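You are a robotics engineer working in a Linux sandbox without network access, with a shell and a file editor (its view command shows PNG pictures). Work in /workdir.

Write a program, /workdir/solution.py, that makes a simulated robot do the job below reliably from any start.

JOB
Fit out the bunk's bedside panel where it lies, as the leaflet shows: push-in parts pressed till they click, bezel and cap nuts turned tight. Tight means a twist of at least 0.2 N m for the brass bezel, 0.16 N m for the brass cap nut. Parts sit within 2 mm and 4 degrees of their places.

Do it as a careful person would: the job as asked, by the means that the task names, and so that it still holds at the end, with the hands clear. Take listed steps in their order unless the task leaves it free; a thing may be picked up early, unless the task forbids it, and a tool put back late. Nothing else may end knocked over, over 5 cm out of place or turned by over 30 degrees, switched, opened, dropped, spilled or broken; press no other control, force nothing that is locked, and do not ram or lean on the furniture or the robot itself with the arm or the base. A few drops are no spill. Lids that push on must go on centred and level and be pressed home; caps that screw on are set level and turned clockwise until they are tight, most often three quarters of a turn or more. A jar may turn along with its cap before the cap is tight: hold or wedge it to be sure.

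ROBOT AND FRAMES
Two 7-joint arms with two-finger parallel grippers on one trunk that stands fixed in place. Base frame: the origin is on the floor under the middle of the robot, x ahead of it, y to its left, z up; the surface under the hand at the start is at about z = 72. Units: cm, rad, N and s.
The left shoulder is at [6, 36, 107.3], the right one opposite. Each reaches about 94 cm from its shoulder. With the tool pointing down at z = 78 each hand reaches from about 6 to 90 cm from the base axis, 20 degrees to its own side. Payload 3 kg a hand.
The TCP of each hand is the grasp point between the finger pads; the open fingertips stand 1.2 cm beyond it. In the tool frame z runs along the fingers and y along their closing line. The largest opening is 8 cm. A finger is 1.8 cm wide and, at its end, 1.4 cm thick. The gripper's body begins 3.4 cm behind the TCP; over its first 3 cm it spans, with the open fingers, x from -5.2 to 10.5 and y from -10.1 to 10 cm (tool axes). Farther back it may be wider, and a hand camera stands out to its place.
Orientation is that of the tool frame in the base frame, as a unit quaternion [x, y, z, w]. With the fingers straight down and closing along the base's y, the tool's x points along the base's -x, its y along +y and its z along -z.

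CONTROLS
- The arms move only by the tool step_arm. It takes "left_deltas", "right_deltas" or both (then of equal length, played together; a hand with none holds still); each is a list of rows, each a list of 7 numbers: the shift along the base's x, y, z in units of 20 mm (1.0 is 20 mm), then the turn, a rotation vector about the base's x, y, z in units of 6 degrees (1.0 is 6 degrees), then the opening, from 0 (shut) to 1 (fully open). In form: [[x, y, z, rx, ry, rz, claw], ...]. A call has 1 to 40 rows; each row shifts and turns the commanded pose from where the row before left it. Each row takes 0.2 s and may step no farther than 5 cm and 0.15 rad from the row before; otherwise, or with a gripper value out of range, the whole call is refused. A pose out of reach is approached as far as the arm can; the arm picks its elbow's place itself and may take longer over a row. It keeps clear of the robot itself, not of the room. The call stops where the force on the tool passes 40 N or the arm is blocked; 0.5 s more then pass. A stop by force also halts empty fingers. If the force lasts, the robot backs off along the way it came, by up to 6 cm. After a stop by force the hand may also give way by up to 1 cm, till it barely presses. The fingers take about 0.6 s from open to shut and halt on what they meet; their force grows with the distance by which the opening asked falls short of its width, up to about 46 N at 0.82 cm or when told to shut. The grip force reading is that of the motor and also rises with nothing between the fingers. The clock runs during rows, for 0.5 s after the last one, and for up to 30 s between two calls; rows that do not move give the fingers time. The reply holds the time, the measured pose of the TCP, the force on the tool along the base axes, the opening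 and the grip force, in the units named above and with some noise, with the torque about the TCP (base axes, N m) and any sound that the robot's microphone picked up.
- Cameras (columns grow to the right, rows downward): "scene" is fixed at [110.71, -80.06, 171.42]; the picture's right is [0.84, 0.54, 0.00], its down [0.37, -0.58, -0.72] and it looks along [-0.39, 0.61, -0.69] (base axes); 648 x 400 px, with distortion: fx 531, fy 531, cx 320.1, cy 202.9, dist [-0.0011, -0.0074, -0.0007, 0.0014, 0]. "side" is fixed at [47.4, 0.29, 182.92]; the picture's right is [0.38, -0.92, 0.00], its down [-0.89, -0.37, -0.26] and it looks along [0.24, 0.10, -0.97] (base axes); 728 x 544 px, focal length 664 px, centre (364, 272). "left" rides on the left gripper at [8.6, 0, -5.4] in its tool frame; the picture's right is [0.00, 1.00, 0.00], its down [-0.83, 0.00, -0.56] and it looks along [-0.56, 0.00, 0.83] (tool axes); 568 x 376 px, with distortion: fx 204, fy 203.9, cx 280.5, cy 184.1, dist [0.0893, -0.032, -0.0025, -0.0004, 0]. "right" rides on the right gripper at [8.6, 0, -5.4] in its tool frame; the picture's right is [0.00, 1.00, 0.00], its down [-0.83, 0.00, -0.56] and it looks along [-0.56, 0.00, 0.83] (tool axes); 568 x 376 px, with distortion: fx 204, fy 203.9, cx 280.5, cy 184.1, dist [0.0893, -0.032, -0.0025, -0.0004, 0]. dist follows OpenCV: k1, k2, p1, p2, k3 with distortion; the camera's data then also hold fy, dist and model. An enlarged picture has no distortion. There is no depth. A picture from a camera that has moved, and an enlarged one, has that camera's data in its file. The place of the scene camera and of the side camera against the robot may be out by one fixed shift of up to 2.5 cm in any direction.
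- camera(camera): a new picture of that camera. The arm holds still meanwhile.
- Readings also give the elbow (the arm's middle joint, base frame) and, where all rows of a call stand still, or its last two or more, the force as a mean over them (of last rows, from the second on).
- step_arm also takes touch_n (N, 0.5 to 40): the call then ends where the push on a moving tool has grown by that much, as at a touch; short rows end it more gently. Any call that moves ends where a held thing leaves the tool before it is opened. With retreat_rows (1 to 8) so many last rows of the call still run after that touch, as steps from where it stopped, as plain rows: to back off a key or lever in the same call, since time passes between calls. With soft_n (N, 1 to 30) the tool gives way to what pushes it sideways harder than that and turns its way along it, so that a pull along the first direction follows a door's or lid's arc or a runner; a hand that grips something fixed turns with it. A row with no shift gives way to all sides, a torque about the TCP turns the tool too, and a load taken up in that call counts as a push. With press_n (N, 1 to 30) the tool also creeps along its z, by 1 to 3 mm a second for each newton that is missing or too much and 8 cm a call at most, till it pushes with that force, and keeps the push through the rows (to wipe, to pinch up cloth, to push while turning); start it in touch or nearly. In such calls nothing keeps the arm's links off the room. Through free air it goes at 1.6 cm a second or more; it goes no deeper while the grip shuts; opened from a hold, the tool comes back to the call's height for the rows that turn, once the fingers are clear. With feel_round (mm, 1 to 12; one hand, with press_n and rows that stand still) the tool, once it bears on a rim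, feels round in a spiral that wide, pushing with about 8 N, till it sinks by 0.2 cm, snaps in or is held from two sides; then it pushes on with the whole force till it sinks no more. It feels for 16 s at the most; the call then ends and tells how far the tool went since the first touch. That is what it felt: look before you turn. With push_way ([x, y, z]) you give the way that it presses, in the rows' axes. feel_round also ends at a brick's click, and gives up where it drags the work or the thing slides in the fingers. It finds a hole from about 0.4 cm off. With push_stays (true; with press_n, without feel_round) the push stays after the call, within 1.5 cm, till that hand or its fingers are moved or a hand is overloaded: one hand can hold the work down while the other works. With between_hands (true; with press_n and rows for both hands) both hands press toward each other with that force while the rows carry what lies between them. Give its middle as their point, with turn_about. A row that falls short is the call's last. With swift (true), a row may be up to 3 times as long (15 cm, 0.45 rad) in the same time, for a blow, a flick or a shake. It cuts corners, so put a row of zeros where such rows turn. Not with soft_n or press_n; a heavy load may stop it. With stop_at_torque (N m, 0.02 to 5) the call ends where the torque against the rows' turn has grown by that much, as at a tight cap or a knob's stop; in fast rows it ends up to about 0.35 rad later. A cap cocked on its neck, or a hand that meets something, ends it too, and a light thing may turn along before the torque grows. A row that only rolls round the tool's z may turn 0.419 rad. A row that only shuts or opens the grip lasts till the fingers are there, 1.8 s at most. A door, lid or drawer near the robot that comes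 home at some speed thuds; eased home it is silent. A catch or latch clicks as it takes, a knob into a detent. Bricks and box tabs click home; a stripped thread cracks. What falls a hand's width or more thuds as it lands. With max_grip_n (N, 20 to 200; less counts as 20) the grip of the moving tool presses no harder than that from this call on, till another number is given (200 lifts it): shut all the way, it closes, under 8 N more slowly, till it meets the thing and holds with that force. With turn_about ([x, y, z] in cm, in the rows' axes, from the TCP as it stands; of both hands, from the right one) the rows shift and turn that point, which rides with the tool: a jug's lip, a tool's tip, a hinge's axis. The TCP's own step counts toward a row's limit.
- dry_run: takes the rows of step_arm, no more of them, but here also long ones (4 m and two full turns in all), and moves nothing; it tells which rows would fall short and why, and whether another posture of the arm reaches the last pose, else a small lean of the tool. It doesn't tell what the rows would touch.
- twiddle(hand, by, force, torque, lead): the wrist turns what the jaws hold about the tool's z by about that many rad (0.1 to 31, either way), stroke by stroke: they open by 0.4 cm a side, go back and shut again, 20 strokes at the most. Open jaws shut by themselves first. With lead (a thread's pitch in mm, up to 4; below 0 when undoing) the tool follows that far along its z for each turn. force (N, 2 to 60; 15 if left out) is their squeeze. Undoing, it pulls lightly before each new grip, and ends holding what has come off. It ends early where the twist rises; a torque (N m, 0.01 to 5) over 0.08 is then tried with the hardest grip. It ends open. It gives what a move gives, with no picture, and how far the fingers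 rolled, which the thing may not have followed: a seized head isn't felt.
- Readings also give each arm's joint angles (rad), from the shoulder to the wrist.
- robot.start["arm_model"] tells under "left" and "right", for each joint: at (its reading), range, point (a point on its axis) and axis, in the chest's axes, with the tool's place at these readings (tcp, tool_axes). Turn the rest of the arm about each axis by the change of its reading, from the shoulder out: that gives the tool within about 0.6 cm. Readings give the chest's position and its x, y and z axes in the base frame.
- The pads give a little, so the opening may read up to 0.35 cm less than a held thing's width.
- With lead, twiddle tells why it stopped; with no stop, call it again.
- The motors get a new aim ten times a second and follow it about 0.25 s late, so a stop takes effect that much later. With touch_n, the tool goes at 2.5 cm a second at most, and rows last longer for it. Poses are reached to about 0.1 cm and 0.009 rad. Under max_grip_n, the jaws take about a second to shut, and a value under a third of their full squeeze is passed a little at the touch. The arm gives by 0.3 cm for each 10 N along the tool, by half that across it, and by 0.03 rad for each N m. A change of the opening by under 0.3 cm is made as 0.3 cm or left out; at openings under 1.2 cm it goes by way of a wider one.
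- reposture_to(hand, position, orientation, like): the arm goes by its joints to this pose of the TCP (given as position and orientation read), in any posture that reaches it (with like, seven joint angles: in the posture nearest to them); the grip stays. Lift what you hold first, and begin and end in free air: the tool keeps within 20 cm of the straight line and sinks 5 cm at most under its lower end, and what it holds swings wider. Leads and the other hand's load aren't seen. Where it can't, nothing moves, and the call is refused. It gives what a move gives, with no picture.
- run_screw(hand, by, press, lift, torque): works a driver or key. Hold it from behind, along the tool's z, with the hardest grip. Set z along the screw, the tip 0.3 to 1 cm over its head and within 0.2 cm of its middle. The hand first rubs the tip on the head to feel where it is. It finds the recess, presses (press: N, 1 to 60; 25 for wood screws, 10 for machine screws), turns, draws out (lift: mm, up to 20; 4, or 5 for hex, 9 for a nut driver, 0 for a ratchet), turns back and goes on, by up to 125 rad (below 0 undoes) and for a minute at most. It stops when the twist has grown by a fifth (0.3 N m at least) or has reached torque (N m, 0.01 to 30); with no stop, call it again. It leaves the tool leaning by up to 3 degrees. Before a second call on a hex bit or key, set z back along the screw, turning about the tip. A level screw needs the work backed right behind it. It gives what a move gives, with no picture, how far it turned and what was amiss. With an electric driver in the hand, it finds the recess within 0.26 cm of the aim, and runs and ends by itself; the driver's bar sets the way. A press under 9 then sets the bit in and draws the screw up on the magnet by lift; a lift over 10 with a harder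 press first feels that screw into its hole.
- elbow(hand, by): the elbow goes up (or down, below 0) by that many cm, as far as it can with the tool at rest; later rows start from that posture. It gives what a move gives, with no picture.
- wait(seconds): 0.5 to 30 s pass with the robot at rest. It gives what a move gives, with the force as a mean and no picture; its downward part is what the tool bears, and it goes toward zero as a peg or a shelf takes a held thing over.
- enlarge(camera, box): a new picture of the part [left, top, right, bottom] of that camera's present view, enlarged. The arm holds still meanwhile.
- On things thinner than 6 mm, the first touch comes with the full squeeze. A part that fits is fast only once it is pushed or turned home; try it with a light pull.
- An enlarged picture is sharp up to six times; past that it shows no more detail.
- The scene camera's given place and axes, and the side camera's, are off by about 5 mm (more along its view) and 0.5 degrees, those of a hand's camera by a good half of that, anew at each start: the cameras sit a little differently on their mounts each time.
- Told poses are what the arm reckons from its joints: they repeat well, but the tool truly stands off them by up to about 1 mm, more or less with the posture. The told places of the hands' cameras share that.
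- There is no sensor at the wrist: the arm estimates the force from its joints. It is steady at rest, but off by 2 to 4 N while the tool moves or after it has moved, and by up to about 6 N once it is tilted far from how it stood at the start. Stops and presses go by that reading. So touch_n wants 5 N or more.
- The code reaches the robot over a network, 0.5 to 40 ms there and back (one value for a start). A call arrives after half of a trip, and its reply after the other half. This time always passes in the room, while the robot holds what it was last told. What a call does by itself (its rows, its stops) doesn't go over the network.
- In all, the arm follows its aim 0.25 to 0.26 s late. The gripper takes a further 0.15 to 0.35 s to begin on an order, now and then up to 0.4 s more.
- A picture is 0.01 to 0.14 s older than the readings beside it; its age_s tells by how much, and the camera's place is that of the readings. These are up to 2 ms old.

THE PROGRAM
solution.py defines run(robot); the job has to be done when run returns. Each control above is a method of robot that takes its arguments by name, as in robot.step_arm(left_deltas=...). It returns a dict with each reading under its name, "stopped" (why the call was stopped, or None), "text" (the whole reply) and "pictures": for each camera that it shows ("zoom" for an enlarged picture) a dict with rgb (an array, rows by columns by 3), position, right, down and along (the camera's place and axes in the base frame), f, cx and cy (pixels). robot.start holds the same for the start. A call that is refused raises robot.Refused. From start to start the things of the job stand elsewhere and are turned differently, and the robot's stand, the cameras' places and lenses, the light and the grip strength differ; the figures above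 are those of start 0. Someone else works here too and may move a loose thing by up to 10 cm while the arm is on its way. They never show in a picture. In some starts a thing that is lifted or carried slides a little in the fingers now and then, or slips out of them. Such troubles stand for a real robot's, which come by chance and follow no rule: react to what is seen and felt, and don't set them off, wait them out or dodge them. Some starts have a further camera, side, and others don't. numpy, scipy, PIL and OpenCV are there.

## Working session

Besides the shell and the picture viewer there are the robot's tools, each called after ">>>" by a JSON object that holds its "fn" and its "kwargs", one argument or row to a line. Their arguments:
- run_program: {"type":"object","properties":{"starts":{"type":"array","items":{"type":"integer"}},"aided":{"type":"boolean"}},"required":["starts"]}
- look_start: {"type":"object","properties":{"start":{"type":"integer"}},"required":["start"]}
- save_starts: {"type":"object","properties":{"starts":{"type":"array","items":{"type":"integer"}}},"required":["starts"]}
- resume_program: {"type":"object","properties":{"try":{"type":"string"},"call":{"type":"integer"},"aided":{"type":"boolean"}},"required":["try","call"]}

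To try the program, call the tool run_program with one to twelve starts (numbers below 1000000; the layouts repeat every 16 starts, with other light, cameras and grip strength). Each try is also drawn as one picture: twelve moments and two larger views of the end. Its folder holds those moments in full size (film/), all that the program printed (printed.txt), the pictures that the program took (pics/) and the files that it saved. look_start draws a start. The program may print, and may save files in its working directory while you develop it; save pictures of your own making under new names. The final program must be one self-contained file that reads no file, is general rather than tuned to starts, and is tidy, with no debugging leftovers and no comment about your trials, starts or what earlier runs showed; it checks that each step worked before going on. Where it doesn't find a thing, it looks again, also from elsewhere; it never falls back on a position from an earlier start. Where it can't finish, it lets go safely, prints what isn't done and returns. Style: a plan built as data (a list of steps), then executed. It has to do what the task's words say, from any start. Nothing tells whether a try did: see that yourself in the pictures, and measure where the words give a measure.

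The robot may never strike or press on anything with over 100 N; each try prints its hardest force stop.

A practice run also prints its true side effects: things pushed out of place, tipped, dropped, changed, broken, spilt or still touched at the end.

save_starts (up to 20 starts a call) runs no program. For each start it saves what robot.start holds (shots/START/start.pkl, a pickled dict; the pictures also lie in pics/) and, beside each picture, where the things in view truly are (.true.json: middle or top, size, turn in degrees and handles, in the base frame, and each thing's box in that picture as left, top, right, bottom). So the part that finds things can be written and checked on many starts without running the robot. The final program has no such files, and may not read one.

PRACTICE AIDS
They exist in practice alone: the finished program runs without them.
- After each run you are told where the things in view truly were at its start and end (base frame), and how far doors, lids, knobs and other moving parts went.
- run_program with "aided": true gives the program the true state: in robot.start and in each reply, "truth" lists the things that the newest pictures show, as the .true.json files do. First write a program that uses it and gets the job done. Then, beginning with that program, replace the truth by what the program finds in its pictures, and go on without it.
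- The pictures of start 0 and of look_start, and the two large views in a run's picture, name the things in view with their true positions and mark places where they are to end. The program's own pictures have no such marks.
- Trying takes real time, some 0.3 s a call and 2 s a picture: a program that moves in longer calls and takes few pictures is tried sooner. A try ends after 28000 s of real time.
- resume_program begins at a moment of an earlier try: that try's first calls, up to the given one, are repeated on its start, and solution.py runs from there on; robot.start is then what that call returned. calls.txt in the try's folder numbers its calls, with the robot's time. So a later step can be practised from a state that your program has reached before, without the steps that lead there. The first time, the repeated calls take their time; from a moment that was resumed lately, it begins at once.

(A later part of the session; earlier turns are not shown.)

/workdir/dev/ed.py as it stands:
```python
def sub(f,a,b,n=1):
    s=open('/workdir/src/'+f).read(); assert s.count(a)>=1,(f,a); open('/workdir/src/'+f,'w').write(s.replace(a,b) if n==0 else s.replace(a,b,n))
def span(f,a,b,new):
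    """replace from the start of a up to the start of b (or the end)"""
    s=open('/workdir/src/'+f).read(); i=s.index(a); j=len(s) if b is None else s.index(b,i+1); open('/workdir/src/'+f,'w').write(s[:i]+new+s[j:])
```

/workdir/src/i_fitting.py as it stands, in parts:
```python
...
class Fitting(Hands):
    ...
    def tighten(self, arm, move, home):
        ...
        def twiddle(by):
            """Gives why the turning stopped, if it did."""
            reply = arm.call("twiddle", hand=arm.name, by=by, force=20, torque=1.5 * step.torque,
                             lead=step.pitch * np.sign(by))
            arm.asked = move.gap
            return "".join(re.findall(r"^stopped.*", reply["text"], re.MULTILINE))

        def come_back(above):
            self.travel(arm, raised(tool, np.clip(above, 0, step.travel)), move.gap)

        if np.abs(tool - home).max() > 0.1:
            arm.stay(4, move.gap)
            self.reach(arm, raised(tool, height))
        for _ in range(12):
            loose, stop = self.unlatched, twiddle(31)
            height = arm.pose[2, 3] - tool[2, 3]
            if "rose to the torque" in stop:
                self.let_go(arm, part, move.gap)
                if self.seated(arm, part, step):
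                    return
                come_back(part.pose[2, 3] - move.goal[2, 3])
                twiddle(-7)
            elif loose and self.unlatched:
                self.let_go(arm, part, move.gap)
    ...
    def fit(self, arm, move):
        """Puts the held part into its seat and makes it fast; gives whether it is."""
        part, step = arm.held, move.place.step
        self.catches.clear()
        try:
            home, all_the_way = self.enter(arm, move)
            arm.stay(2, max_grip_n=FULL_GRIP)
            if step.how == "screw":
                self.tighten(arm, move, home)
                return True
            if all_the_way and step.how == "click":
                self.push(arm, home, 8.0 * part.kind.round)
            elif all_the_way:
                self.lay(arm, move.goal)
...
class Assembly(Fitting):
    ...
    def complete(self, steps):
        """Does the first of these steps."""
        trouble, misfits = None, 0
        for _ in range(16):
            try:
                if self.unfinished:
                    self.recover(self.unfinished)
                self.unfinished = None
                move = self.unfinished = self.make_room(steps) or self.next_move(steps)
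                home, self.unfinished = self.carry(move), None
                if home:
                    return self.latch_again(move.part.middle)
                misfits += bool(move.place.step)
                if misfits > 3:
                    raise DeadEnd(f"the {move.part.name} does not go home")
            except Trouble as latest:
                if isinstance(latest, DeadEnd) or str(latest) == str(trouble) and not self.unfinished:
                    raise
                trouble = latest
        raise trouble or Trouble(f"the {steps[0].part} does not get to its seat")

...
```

```bash
cd /workdir; for f in runs/0{44,54}*/log.txt; do awk '/^=== STEP/{if(n)printf "%s:%d ", st, n; n=0; st=$3} /twid/{n++} END{print ""}' $f; done | tr '\n' '|' ; echo
cd dev; export PYTHONPATH=.:$PYTHONPATH; cat > /tmp/e1.py <<'E'
from ed import *
sub('i_fitting.py','''        self.catches.clear()
        try:
''','''        self.catches[:] = [False] * self.unlatched  # only an open catch is still of interest
        try:
''')
sub('i_fitting.py','''        trouble, misfits = None, 0
''','''        trouble, misfits = None, 0
        self.catches.clear()
''')
sub('i_fitting.py','''        for _ in range(12):
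            loose, stop = self.unlatched, twiddle(31)
''','''        for attempt in range(12):
            if attempt == 5:
                self.catches.append(False)  # it would be tight by now, unless what it screws onto turns along
            loose, stop = self.unlatched, twiddle(31)
''')
E
python /tmp/e1.py; grep -n "catches" ../src/*.py | cut -c1-150; cat ../src/g_bench.py
```

```text
9:1 14:3 15:3 |9:2 14:3 15:3 |9:2 14:3 15:3 |9:2 14:3 15:3 |9:4 14:3 15:3 |9:3 14:3 15:4 |9:3 14:3 15:3 |9:1 14:3 15:3 |9:3 14:3 15:3 |9:3 14:3 15:3 |9:2 ||9:2 14:3 15:3 |9:3 14:3 15:3 |9:2 14:3 15:3 |9:2 14:3 15:3 |9:2 14:3 15:3 |9:2 14:3 15:3 |9:3 14:3 15:6 |9:3 14:3 15:3 |9:3 14:3 15:3 |9:3 14:3 15:3 |9:2 14:3 15:3 |9:3 14:3 15:3 |
../src/e_arm.py:61:    def __init__(self, robot, readings, catches, name):
../src/e_arm.py:62:        self.robot, self.readings, self.catches, self.name = robot, readings, catches, name
../src/e_arm.py:78:        self.catches += [sound != "pop" for sound in re.findall("snap|click|pop", heard)]
../src/g_bench.py:21:        self.catches = []  # for each catch that was heard lately: whether it took or let go
../src/g_bench.py:22:        self.arms = [Arm(robot, readings, self.catches, name) for name in ("left", "right")]
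../src/i_fitting.py:14:        return self.catches[-1:] == [True]
../src/i_fitting.py:18:        return self.catches[-1:] == [False]
../src/i_fitting.py:133:                self.catches.append(False)  # it would be tight by now, unless what it screws onto turns along
../src/i_fitting.py:182:        self.catches[:] = [False] * self.unlatched  # only an open catch is still of interest
../src/i_fitting.py:293:        self.catches.clear()


# ------------------------------------------------- going about and looking

# Where a hand looks from: x, y towards its own side, z, its yaw towards its own side, and its tilt.
PARKED, PARKED_JOINTS = (56, 62, 98, -30, 0), [-0.48, 0.17, 0, 2.1, 0, 0.86, -1.0]
OVERVIEW = [(70, 45, 100, 0, -15), (70, 20, 100, 0, -15)]
LOOKOUTS = [OVERVIEW + [(68, -2, 98, 0, -15)],
            [(74, 8, 93, -90, -15), (74, 35, 93, -90, -15), (60, 60, 96, 0, -15)],
            [(58, 30, 92, 0, -15), (58, 2, 92, 0, -15), (72, 20, 95, 90, -20)]]
# How a hand looks at a spot: its yaw from the shoulder's bearing towards its own side, its tilt, and how much higher.
CLOSE_LOOKS = [(0, -15, 0), (-80, -10, 0), (70, -10, 0)]
ALL_ROUND = [(70, 15, 2), (0, -15, 6), (-60, 10, 0), (-125, -10, 4)]


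class Bench:
    """The two arms and what they know of the things before them."""

    def __init__(self, robot):
        readings = dict(robot.start)
        self.catches = []  # for each catch that was heard lately: whether it took or let go
        self.arms = [Arm(robot, readings, self.catches, name) for name in ("left", "right")]
        self.world = World()
        self.unfinished = None  # the move that a trouble has broken off

    def travel(self, arm, goal, opening=None):
        """Goes up, over and down to a pose, once the other arm is out of the way."""
        for other in self.arms:
            if not other.parked and (other is not arm or arm.strayed or abs(arm.joints[2]) > 0.9):
                self.park(other)
        self.cross(arm, goal, opening)

    def cross(self, arm, goal, opening=None):
        start = arm.pose
        way = Heights(self.world, [arm.held]).cruise(arm, [start, *arm.way(start, goal, 3.0)])
        up, over = way[0], way[-1]
        if up[2, 3] > start[2, 3] + 0.15:
            self.reach(arm, up)
        self.reach(arm, over, opening, way)
        if opening is not None:
            arm.open_to(opening)
        if over[2, 3] > goal[2, 3] + 0.15:
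            self.reach(arm, goal)

    @staticmethod
    def reach(arm, goal, opening=None, via=()):
        """Moves to a pose in free air, straight or by way of others, and makes sure that it got there."""
        for way in (via, ()):
            reply = arm.follow([*way, goal], opening) if way else arm.go(goal, opening, stride=3.0)
            off = inv(goal) @ arm.pose
            if reply["stopped"]:
                raise Trouble(f"the {arm.name} arm was stopped: {reply['stopped']}")
            if norm(off[:3, 3]) < 0.5 and norm(rotvec(off[:3, :3])) < 0.05:
                return
        arm.strayed = True
        raise Trouble(f"the {arm.name} arm fell short of a pose")

    def park(self, arm):
        """Takes an arm out of the way, and brings its joints back if they have strayed."""
        goal = arm.lookout(*PARKED)
        if arm.strayed:
            arm.go(raised(arm.pose, max(goal[2, 3] - arm.pose[2, 3], 0)))
        else:
            self.cross(arm, goal, None if arm.held else OPEN)
        if arm.strayed or abs(arm.joints[2]) > 0.3 or arm.joints[1] < 0:
            with suppress(Trouble):
                arm.call("reposture_to", hand=arm.name, position=goal[:3, 3].tolist(),
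                         orientation=Rotation.from_matrix(goal[:3, :3]).as_quat().tolist(), like=PARKED_JOINTS)
        arm.parked, arm.strayed = norm(arm.pose[:3, 3] - goal[:3, 3]) < 5, False

    def nearest_arm(self, spot):
        return min(self.arms, key=lambda arm: norm(arm.shoulder - spot))

    @property
    def busy_first(self):
        return sorted(self.arms, key=lambda arm: arm.parked)

    def look_from(self, arm, lookout):
        self.travel(arm, lookout, OPEN)
        return arm.wide()

    def survey(self):
        """Finds the panel, gauges the cameras on it, and finds everything else."""
        world, views = self.world, []
        for arm in self.arms:
            views += [self.look_from(arm, arm.lookout(*at)) for at in OVERVIEW]
            table = grid(spread(55, 90, 1), arm.side * spread(10, 60, 1), [world.table_z])
            seen = views[-2].project(table[views[-2].sees(table, [])])
            arm.table_rgb = np.median(sample(views[-2].levels[0], seen[None])[0], 0)
        inner = views[1::2]
        world.set_panel(self.find_fixture(inner, world.panel, PANEL_HEIGHT, (64, 80), (-28, 28), 30))
        gauged = {arm: self.gauge_camera(arm, [view for view in views if view.arm is arm]) for arm in self.arms[::-1]}
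        twist = sum(twist for twist, _ in gauged.values()) / 2
        world.set_panel(world.panel.pose @ motion(twist))
        views = [view for _, own in gauged.values() for view in own]
        y = world.panel.pose[1, 3]
        for body, xs, ys, most in ((world.leaflet, (86, 106), (y - 14, y + 14), 27),
                                   (world.rack, (64, 90), (y + 24, y + 44), 15),
                                   (world.block, (64, 90), (y - 44, y - 22), 15)):
            body.pose = self.find_fixture(views, body, 0, xs, ys, most)
        world.rack.colour = "black"  # from now on the wooden parts in it count by themselves
        for name, slot in RACK_SLOTS.items():
            world.loose(name)[0].pose = world.rack.pose @ slot
        for arm in self.arms:
            for at in OVERVIEW[::-1]:
                self.take_stock(self.look_from(arm, arm.lookout(*at)), steepest=50)
        self.gauge_fixture(world.block)

    def look_round(self, spot, points, margin):
        """Enlarged pictures of some points from three sides."""
        arm, views = self.nearest_arm(spot), []
        for at in arm.lookouts(spot, spot[2] + 13, CLOSE_LOOKS):
            self.travel(arm, at, OPEN)
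            views.append(arm.zoom(points, margin))
        return views

    def gauge_fixture(self, body):
        """Corrects the pose of a thing on the table."""
        views = self.look_round(body.middle, apply(body.pose, body.shape.corners), 1.5)
        for shift, degrees in ((0.6, 5), (0.15, 1.5)):
            body.pose = settle_lying(views, body, self.world.bodies([body]), shift, degrees, 0.02, 0.02).move @ body.pose

    def find_fixture(self, views, body, z, xs, ys, most_yaw):
        """Searches a region of the table for a large thing, by its colour and then by its edges."""
        world, spot = self.world, np.array([np.mean(xs), np.mean(ys), self.world.table_z])
        views = sorted(views, key=lambda view: norm(view.project(spot) - view.centre))[:4]
        scans = [Scan(view, world) for view in views]
        found = body.at(find_large(scans, body, world.table_z + z, xs, ys, (-most_yaw, most_yaw)))
        return settle_lying(views, found, world.bodies(), 0.5, 2.0, 0.02, 0.02).move @ found.pose

    def gauge_camera(self, arm, views):
        """Fits a camera's mount to views of the panel from all round; gives the panel's correction and the views."""
        panel = self.world.panel
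        lookouts = arm.lookouts(panel.pose[:3, 3] - 2 * X, panel.pose[2, 3] + 15, ALL_ROUND)
        views = views + [self.look_from(arm, at) for at in lookouts]
        seen = panel.at(panel.pose)
        for _ in range(2):
            sigma = np.r_[twist_spread(0.5, (0.02, 0.02, 1)), twist_spread(0.25, 0.3)]
            fit = Fitter(views, [seen], [], seen.pose, sigma).best()
            seen.pose, arm.mount = fit.move @ seen.pose, arm.mount @ motion(fit.twist[6:])
        if fit.quality < 0.5:
            raise Trouble("the panel was not found")
        change = inv(panel.pose) @ seen.pose
        return np.r_[change[:3, 3], rotvec(change[:3, :3])], views

    def take_stock(self, view, steepest=70):
        """Forgets the parts that a wide view shows to be gone, and looks closely at what it cannot explain.

        Gives the patches that are still unexplained then.
        """
        world, arm = self.world, view.arm
        scan = Scan(view, world)
        for part in world.loose():
            if part.pose is not None and part is not arm.held and scan.shows(part) is False:
                part.forget()
        tried, riddles = [], []
        while missing := [part for part in world.loose() if part.pose is None]:
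            blobs = [blob for blob in Scan(view, world).blobs({part.colour for part in missing})
                     if angle_between(blob.middle - view.eye, -Z) < steepest
                     and all(hue != blob.hue or norm(blob.middle - spot) > 1.5 for hue, spot in tried)]
            if not blobs:
                break
            tried.append((blobs[0].hue, blobs[0].middle))
            close = Scan(arm.zoom(blobs[0].behind, 1.5), world)
            blob = min((blob for blob in close.blobs({part.colour for part in missing}) if blob.hue == blobs[0].hue),
                       key=lambda blob: norm(blob.middle - blobs[0].middle) - np.sqrt(blob.area), default=None)
            match = blob and identify(close, blob, {part.name for part in world.loose()})
            for part in [part for part in missing if match and match.good and part.name == match.name][:1]:
                part.pose = match.pose
                break
            else:
                riddles.append(blobs[0])
        return riddles

    def examine(self, part, spot):
        """Looks from three sides for a part that may lie or lean in any way near a spot."""
        views = self.look_round(spot, spot[None], part.shape.radius + 3)
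        hints = [T for T in (part.pose, part.former) if T is not None and norm(part.at(T).middle - spot) < 7]
        part.forget()
        match = Search([Scan(view, self.world) for view in views], part, spot, Heights(self.world)).best(*hints)
        camouflaged = part.colour == "wood" and match.quality > 0.65  # on the panel only its edges show
        if match.quality > 0.45 and match.cover > (-0.1 if camouflaged else 0.1):
            part.pose, part.examined = match.pose, True

    def find(self, parts):
        """Those of some parts whose place is known; if none, looks round where they were and all over the table."""
        lookouts = [(arm, at) for part in parts if part.last_seen is not None
                    for arm in [self.nearest_arm(part.last_seen)] for at in arm.lookouts(part.last_seen, 93, CLOSE_LOOKS)]
        lookouts += [(arm, arm.lookout(*at)) for group in LOOKOUTS for arm in self.busy_first for at in group]
        spots = []
        for arm, at in lookouts:
            if all(part.pose is None for part in parts):
                view = self.look_from(arm, at)
                for blob in self.take_stock(view):
                    spot = view.on_level(blob.uv, blob.middle[2] + 1.2).mean(0)
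                    if (all(part.pose is None for part in parts) and SPEAKS[parts[0].colour][blob.hue] == 1
                            and blob.area > 0.7 * parts[0].shape.radius and all(norm(spot - old) > 3 for old in spots)):
                        spots.append(spot)
                        self.examine(parts[0], spot)
        if all(part.pose is None for part in parts):
            raise DeadEnd(f"the {parts[0].name} is nowhere to be seen")
        return [part for part in parts if part.pose is not None]
```

```bash
cd /workdir; sed -i 's/if attempt == 5:/if attempt == 7:/' src/i_fitting.py; for f in runs/054*/log.txt; do n=$(sed -n '/^=== STEP 15/,/^=== STEP 16/p' $f | grep -c twid); if [ $n -gt 4 ]; then echo $f; sed -n '/^=== STEP 15/,/^=== STEP 16/p' $f | grep -E "twid|entered|seated|TROUBLE" | sed -E "s/np.float64//; s/\{'hand[^}]*\}//" | cut -c1-260; fi; done; for s in 152 155; do echo "--- $s"; sed -n '/^=== STEP 15/,/^=== STEP 16/p' runs/054_start$s/log.txt | grep -E "^MOVE|TROUBLE|SEARCH|LOCATE|identify|FORGET" | cut -c1-190; done
```

```text
runs/054_start156/log.txt
      entered [-4.81 -4.9   6.63] tilt0.2 room True home [67.15 -8.39 82.89] y119.9 t0.1 r-0.1
   #573 1361s r twid0  -> [67.16 -8.43 83.38] y-100.9 t-0.7 r0.3 w3.78 F[ 2.7 -2.2  0.5] M[0.11 0.45 0.14] fingers rolled: 19.548|strokes: 7
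   #574 1425s r twid0  -> [67.15 -8.43 83.24] y-101.4 t-0.7 r1.0 w3.74 F[ 1.2 -2.9  0.8] M[0.26 0.29 0.14] fingers rolled: 15.708|strokes: 6
   #575 1485s r twid0  -> [67.07 -8.49 83.37] y-131.9 t-0.9 r0.0 w3.74 F[ 0.5 -2.6  0. ] M[0.16 0.25 0.07] fingers rolled: 6.318|strokes: 8
   #576 1515s r twid0  -> [67.07 -8.5  83.37] y-131.9 t-0.8 r0.1 w2.34 F[ 0.4 -2.3  0. ] M[0.15 0.24 0.06] fingers rolled: 0.035|strokes: 5|stopped: the arm has no room for the strokes
   #583 1596s r twid0  -> [67.17 -8.62 83.37] y44.5 t0.4 r0.1 w3.85 F[ 0.5 -0.8  0.2] M[0.06 0.31 0.11] fingers rolled: 9.041|strokes: 7
   #584 1626s r twid0  -> [67.26 -8.53 83.31] y41.8 t0.8 r0.7 w3.74 F[ 1.2 -2.4  1. ] M[0.09 0.22 0.14] fingers rolled: 4.189|strokes: 4|stopped: the twist at the wrist rose to the torque asked for
      seated True [-4.75 -5.    6.  ] tilt0.0 []
--- 152
MOVE brass cap nut r g[0. 0. 0.] w2.50 | [ 69.   -21.97  73.8 ] y135.0 t-0.0 r-0.0 -> put [ 63.01 -14.52  76.95] y120.0 t-0.0 r0.0 cost 30.6
MOVE brass cap nut r g[ 0.52  0.3  -0.  ] w2.50 | [ 63.45 -15.    76.95] y135.0 t45.0 r0.0 -> put [57.12 30.48 73.82] y180.0 t-45.0 r0.0 cost 25.2
TROUBLE in sight : the brass cap nut is not where it was
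FORGET brass cap nut [ 63.1  -14.66  76.07]
      identify brass 18 at[63.8   7.14 78.35]: None 0.2s
      identify brass 6 at[ 62.13 -13.69  75.15]: brass cap nut [ 63.07 -14.65  76.05] up[-0.  0.  1.] x-0 z-23 score7.2 cover0.67 q0.73 sight0.52 good=False 1.3s
SEARCH brass cap nut
      identify brass 18 at[66.77 15.51 77.  ]: None 0.1s
      identify brass 5 at[ 63.38 -14.53  75.15]: brass cap nut [ 63.08 -14.64  76.05] up[-0. -0.  1.] x-0 z4 score13.7 cover0.78 q0.85 sight0.98 good=True 1.4s
FORGET brass cap nut [ 63.08 -14.64  76.05]
LOCATE brass cap nut views[159, 160, 161] spot[ 63.08 -14.64  76.05] -> [ 63.01 -14.66  76.18] up[-0.01  0.01  1.  ] x60 z13 score13.9 cover0.77 q0.88 13.9s
MOVE brass cap nut r g[0.  0.  1.4] w2.50 | [ 63.01 -14.66  76.68] y29.8 t-0.4 r0.1 -> SEAT [67.26 -3.52 82.55] y90.0 t-0.0 r-0.0 cost 5.3
--- 155
MOVE brass cap nut r g[ 0.  -0.   1.7] w2.50 | [ 72.17 -43.66  73.67] y90.0 t-0.0 r-0.0 -> SEAT [67.27 -8.51 82.82] y59.9 t0.0 r-0.0 cost 5.3
TROUBLE in enter : the brass cap nut slipped out of the fingers
FORGET brass cap nut [ 72.1  -43.62  77.12]
      identify brass 6 at[ 72.67 -46.67  71.97]: brass cap nut [ 72.6  -46.99  72.88] up[ 0. -0. -1.] x-0 z89 score18.6 cover0.79 q0.81 sight0.98 good=True 1.5s
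FORGET brass cap nut [ 72.6  -46.99  72.88]
LOCATE brass cap nut views[135, 136, 137] spot[ 72.6  -46.99  72.88] -> [ 72.62 -47.04  72.99] up[-0. -0. -1.] x-139 z-17 score20.6 cover0.77 q0.92 14.9s
MOVE brass cap nut r g[0. 0. 0.] w2.50 | [ 72.62 -47.04  73.89] y-18.7 t0.1 r0.0 -> put [ 70.5  -19.51  76.92] y44.9 t0.0 r0.0 cost 30.4
MOVE brass cap nut r g[0.58 0.16 0.  ] w2.50 | [ 70.46 -20.14  76.92] y89.9 t45.0 r-0.0 -> put [57.17 25.51 73.79] y179.9 t-45.0 r-0.0 cost 24.9
MOVE brass cap nut l g[0.58 0.16 1.7 ] w2.50 | [58.92 25.55 73.79] y179.9 t30.0 r-0.0 -> put [ 62.42 -19.65  76.82] y-165.1 t-60.0 r-0.0 cost 13.0
TROUBLE in sight : the brass cap nut is not where it was
FORGET brass cap nut [57.93 25.33 73.23]
      identify brass 9 at[57.06 25.29 71.97]: brass cap nut [57.72 25.36 72.87] up[-0.  0.  1.] x0 z-56 score9.4 cover0.82 q0.40 sight0.98 good=False 1.5s
SEARCH brass cap nut
      identify brass 27 at[66.44 -7.27 77.57]: None 0.1s
      identify brass 4 at[58.29 25.27 71.97]: brass cap nut [57.86 25.33 73.2 ] up[ 1. -0. -0.] x179 z179 score9.3 cover0.74 q0.68 sight0.98 good=True 0.9s
FORGET brass cap nut [57.86 25.33 73.2 ]
LOCATE brass cap nut views[150, 151, 152] spot[57.86 25.33 73.2 ] -> [57.95 25.33 73.34] up[ 0.73 -0.68  0.11] x-98 z-1 score13.0 cover0.81 q0.84 15.0s
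MOVE brass cap nut l g[ 0.42 -0.42  1.7 ] w2.50 | [58.68 25.34 74.02] y178.2 t23.9 r2.1 -> put [ 62.42 -19.65  76.82] y-165.1 t-60.0 r-0.0 cost 13.2
MOVE brass cap nut r g[0.  0.  1.7] w2.50 | [ 62.94 -19.52  76.82] y44.9 t0.0 r0.0 -> SEAT [67.27 -8.51 82.82] y59.9 t0.0 r-0.0 cost 5.3
```

```bash
cd /workdir && cat dev/build.sh && dev/build.sh final && wc -l solution.py && awk 'length>124' solution.py | wc -l && python3 -m py_compile solution.py && ls keep runs | tail -30
```

```text
#!/bin/bash
# dev build: sources + hooks + a runner
cd /workdir; if [ "$1" == final ]; then cat src/*.py > solution.py; else cat src/*.py dev/hooks.py "$@" > solution.py; fi; python -m py_compile solution.py && rm -rf __pycache__; wc -l solution.py
2414 solution.py
2414 solution.py
0
048_start149
049_start147
050_start147
051_start147
052_start147
053_start147
054_start150
054_start151
054_start152
054_start153
054_start154
054_start155
054_start156
054_start157
054_start158
054_start159
054_start160
054_start161
055_start150
056_start151
056_start153
056_start157
056_start159
056_start160
056_start161
057_start151
057_start153
057_start157
057_start159
057_start160
```

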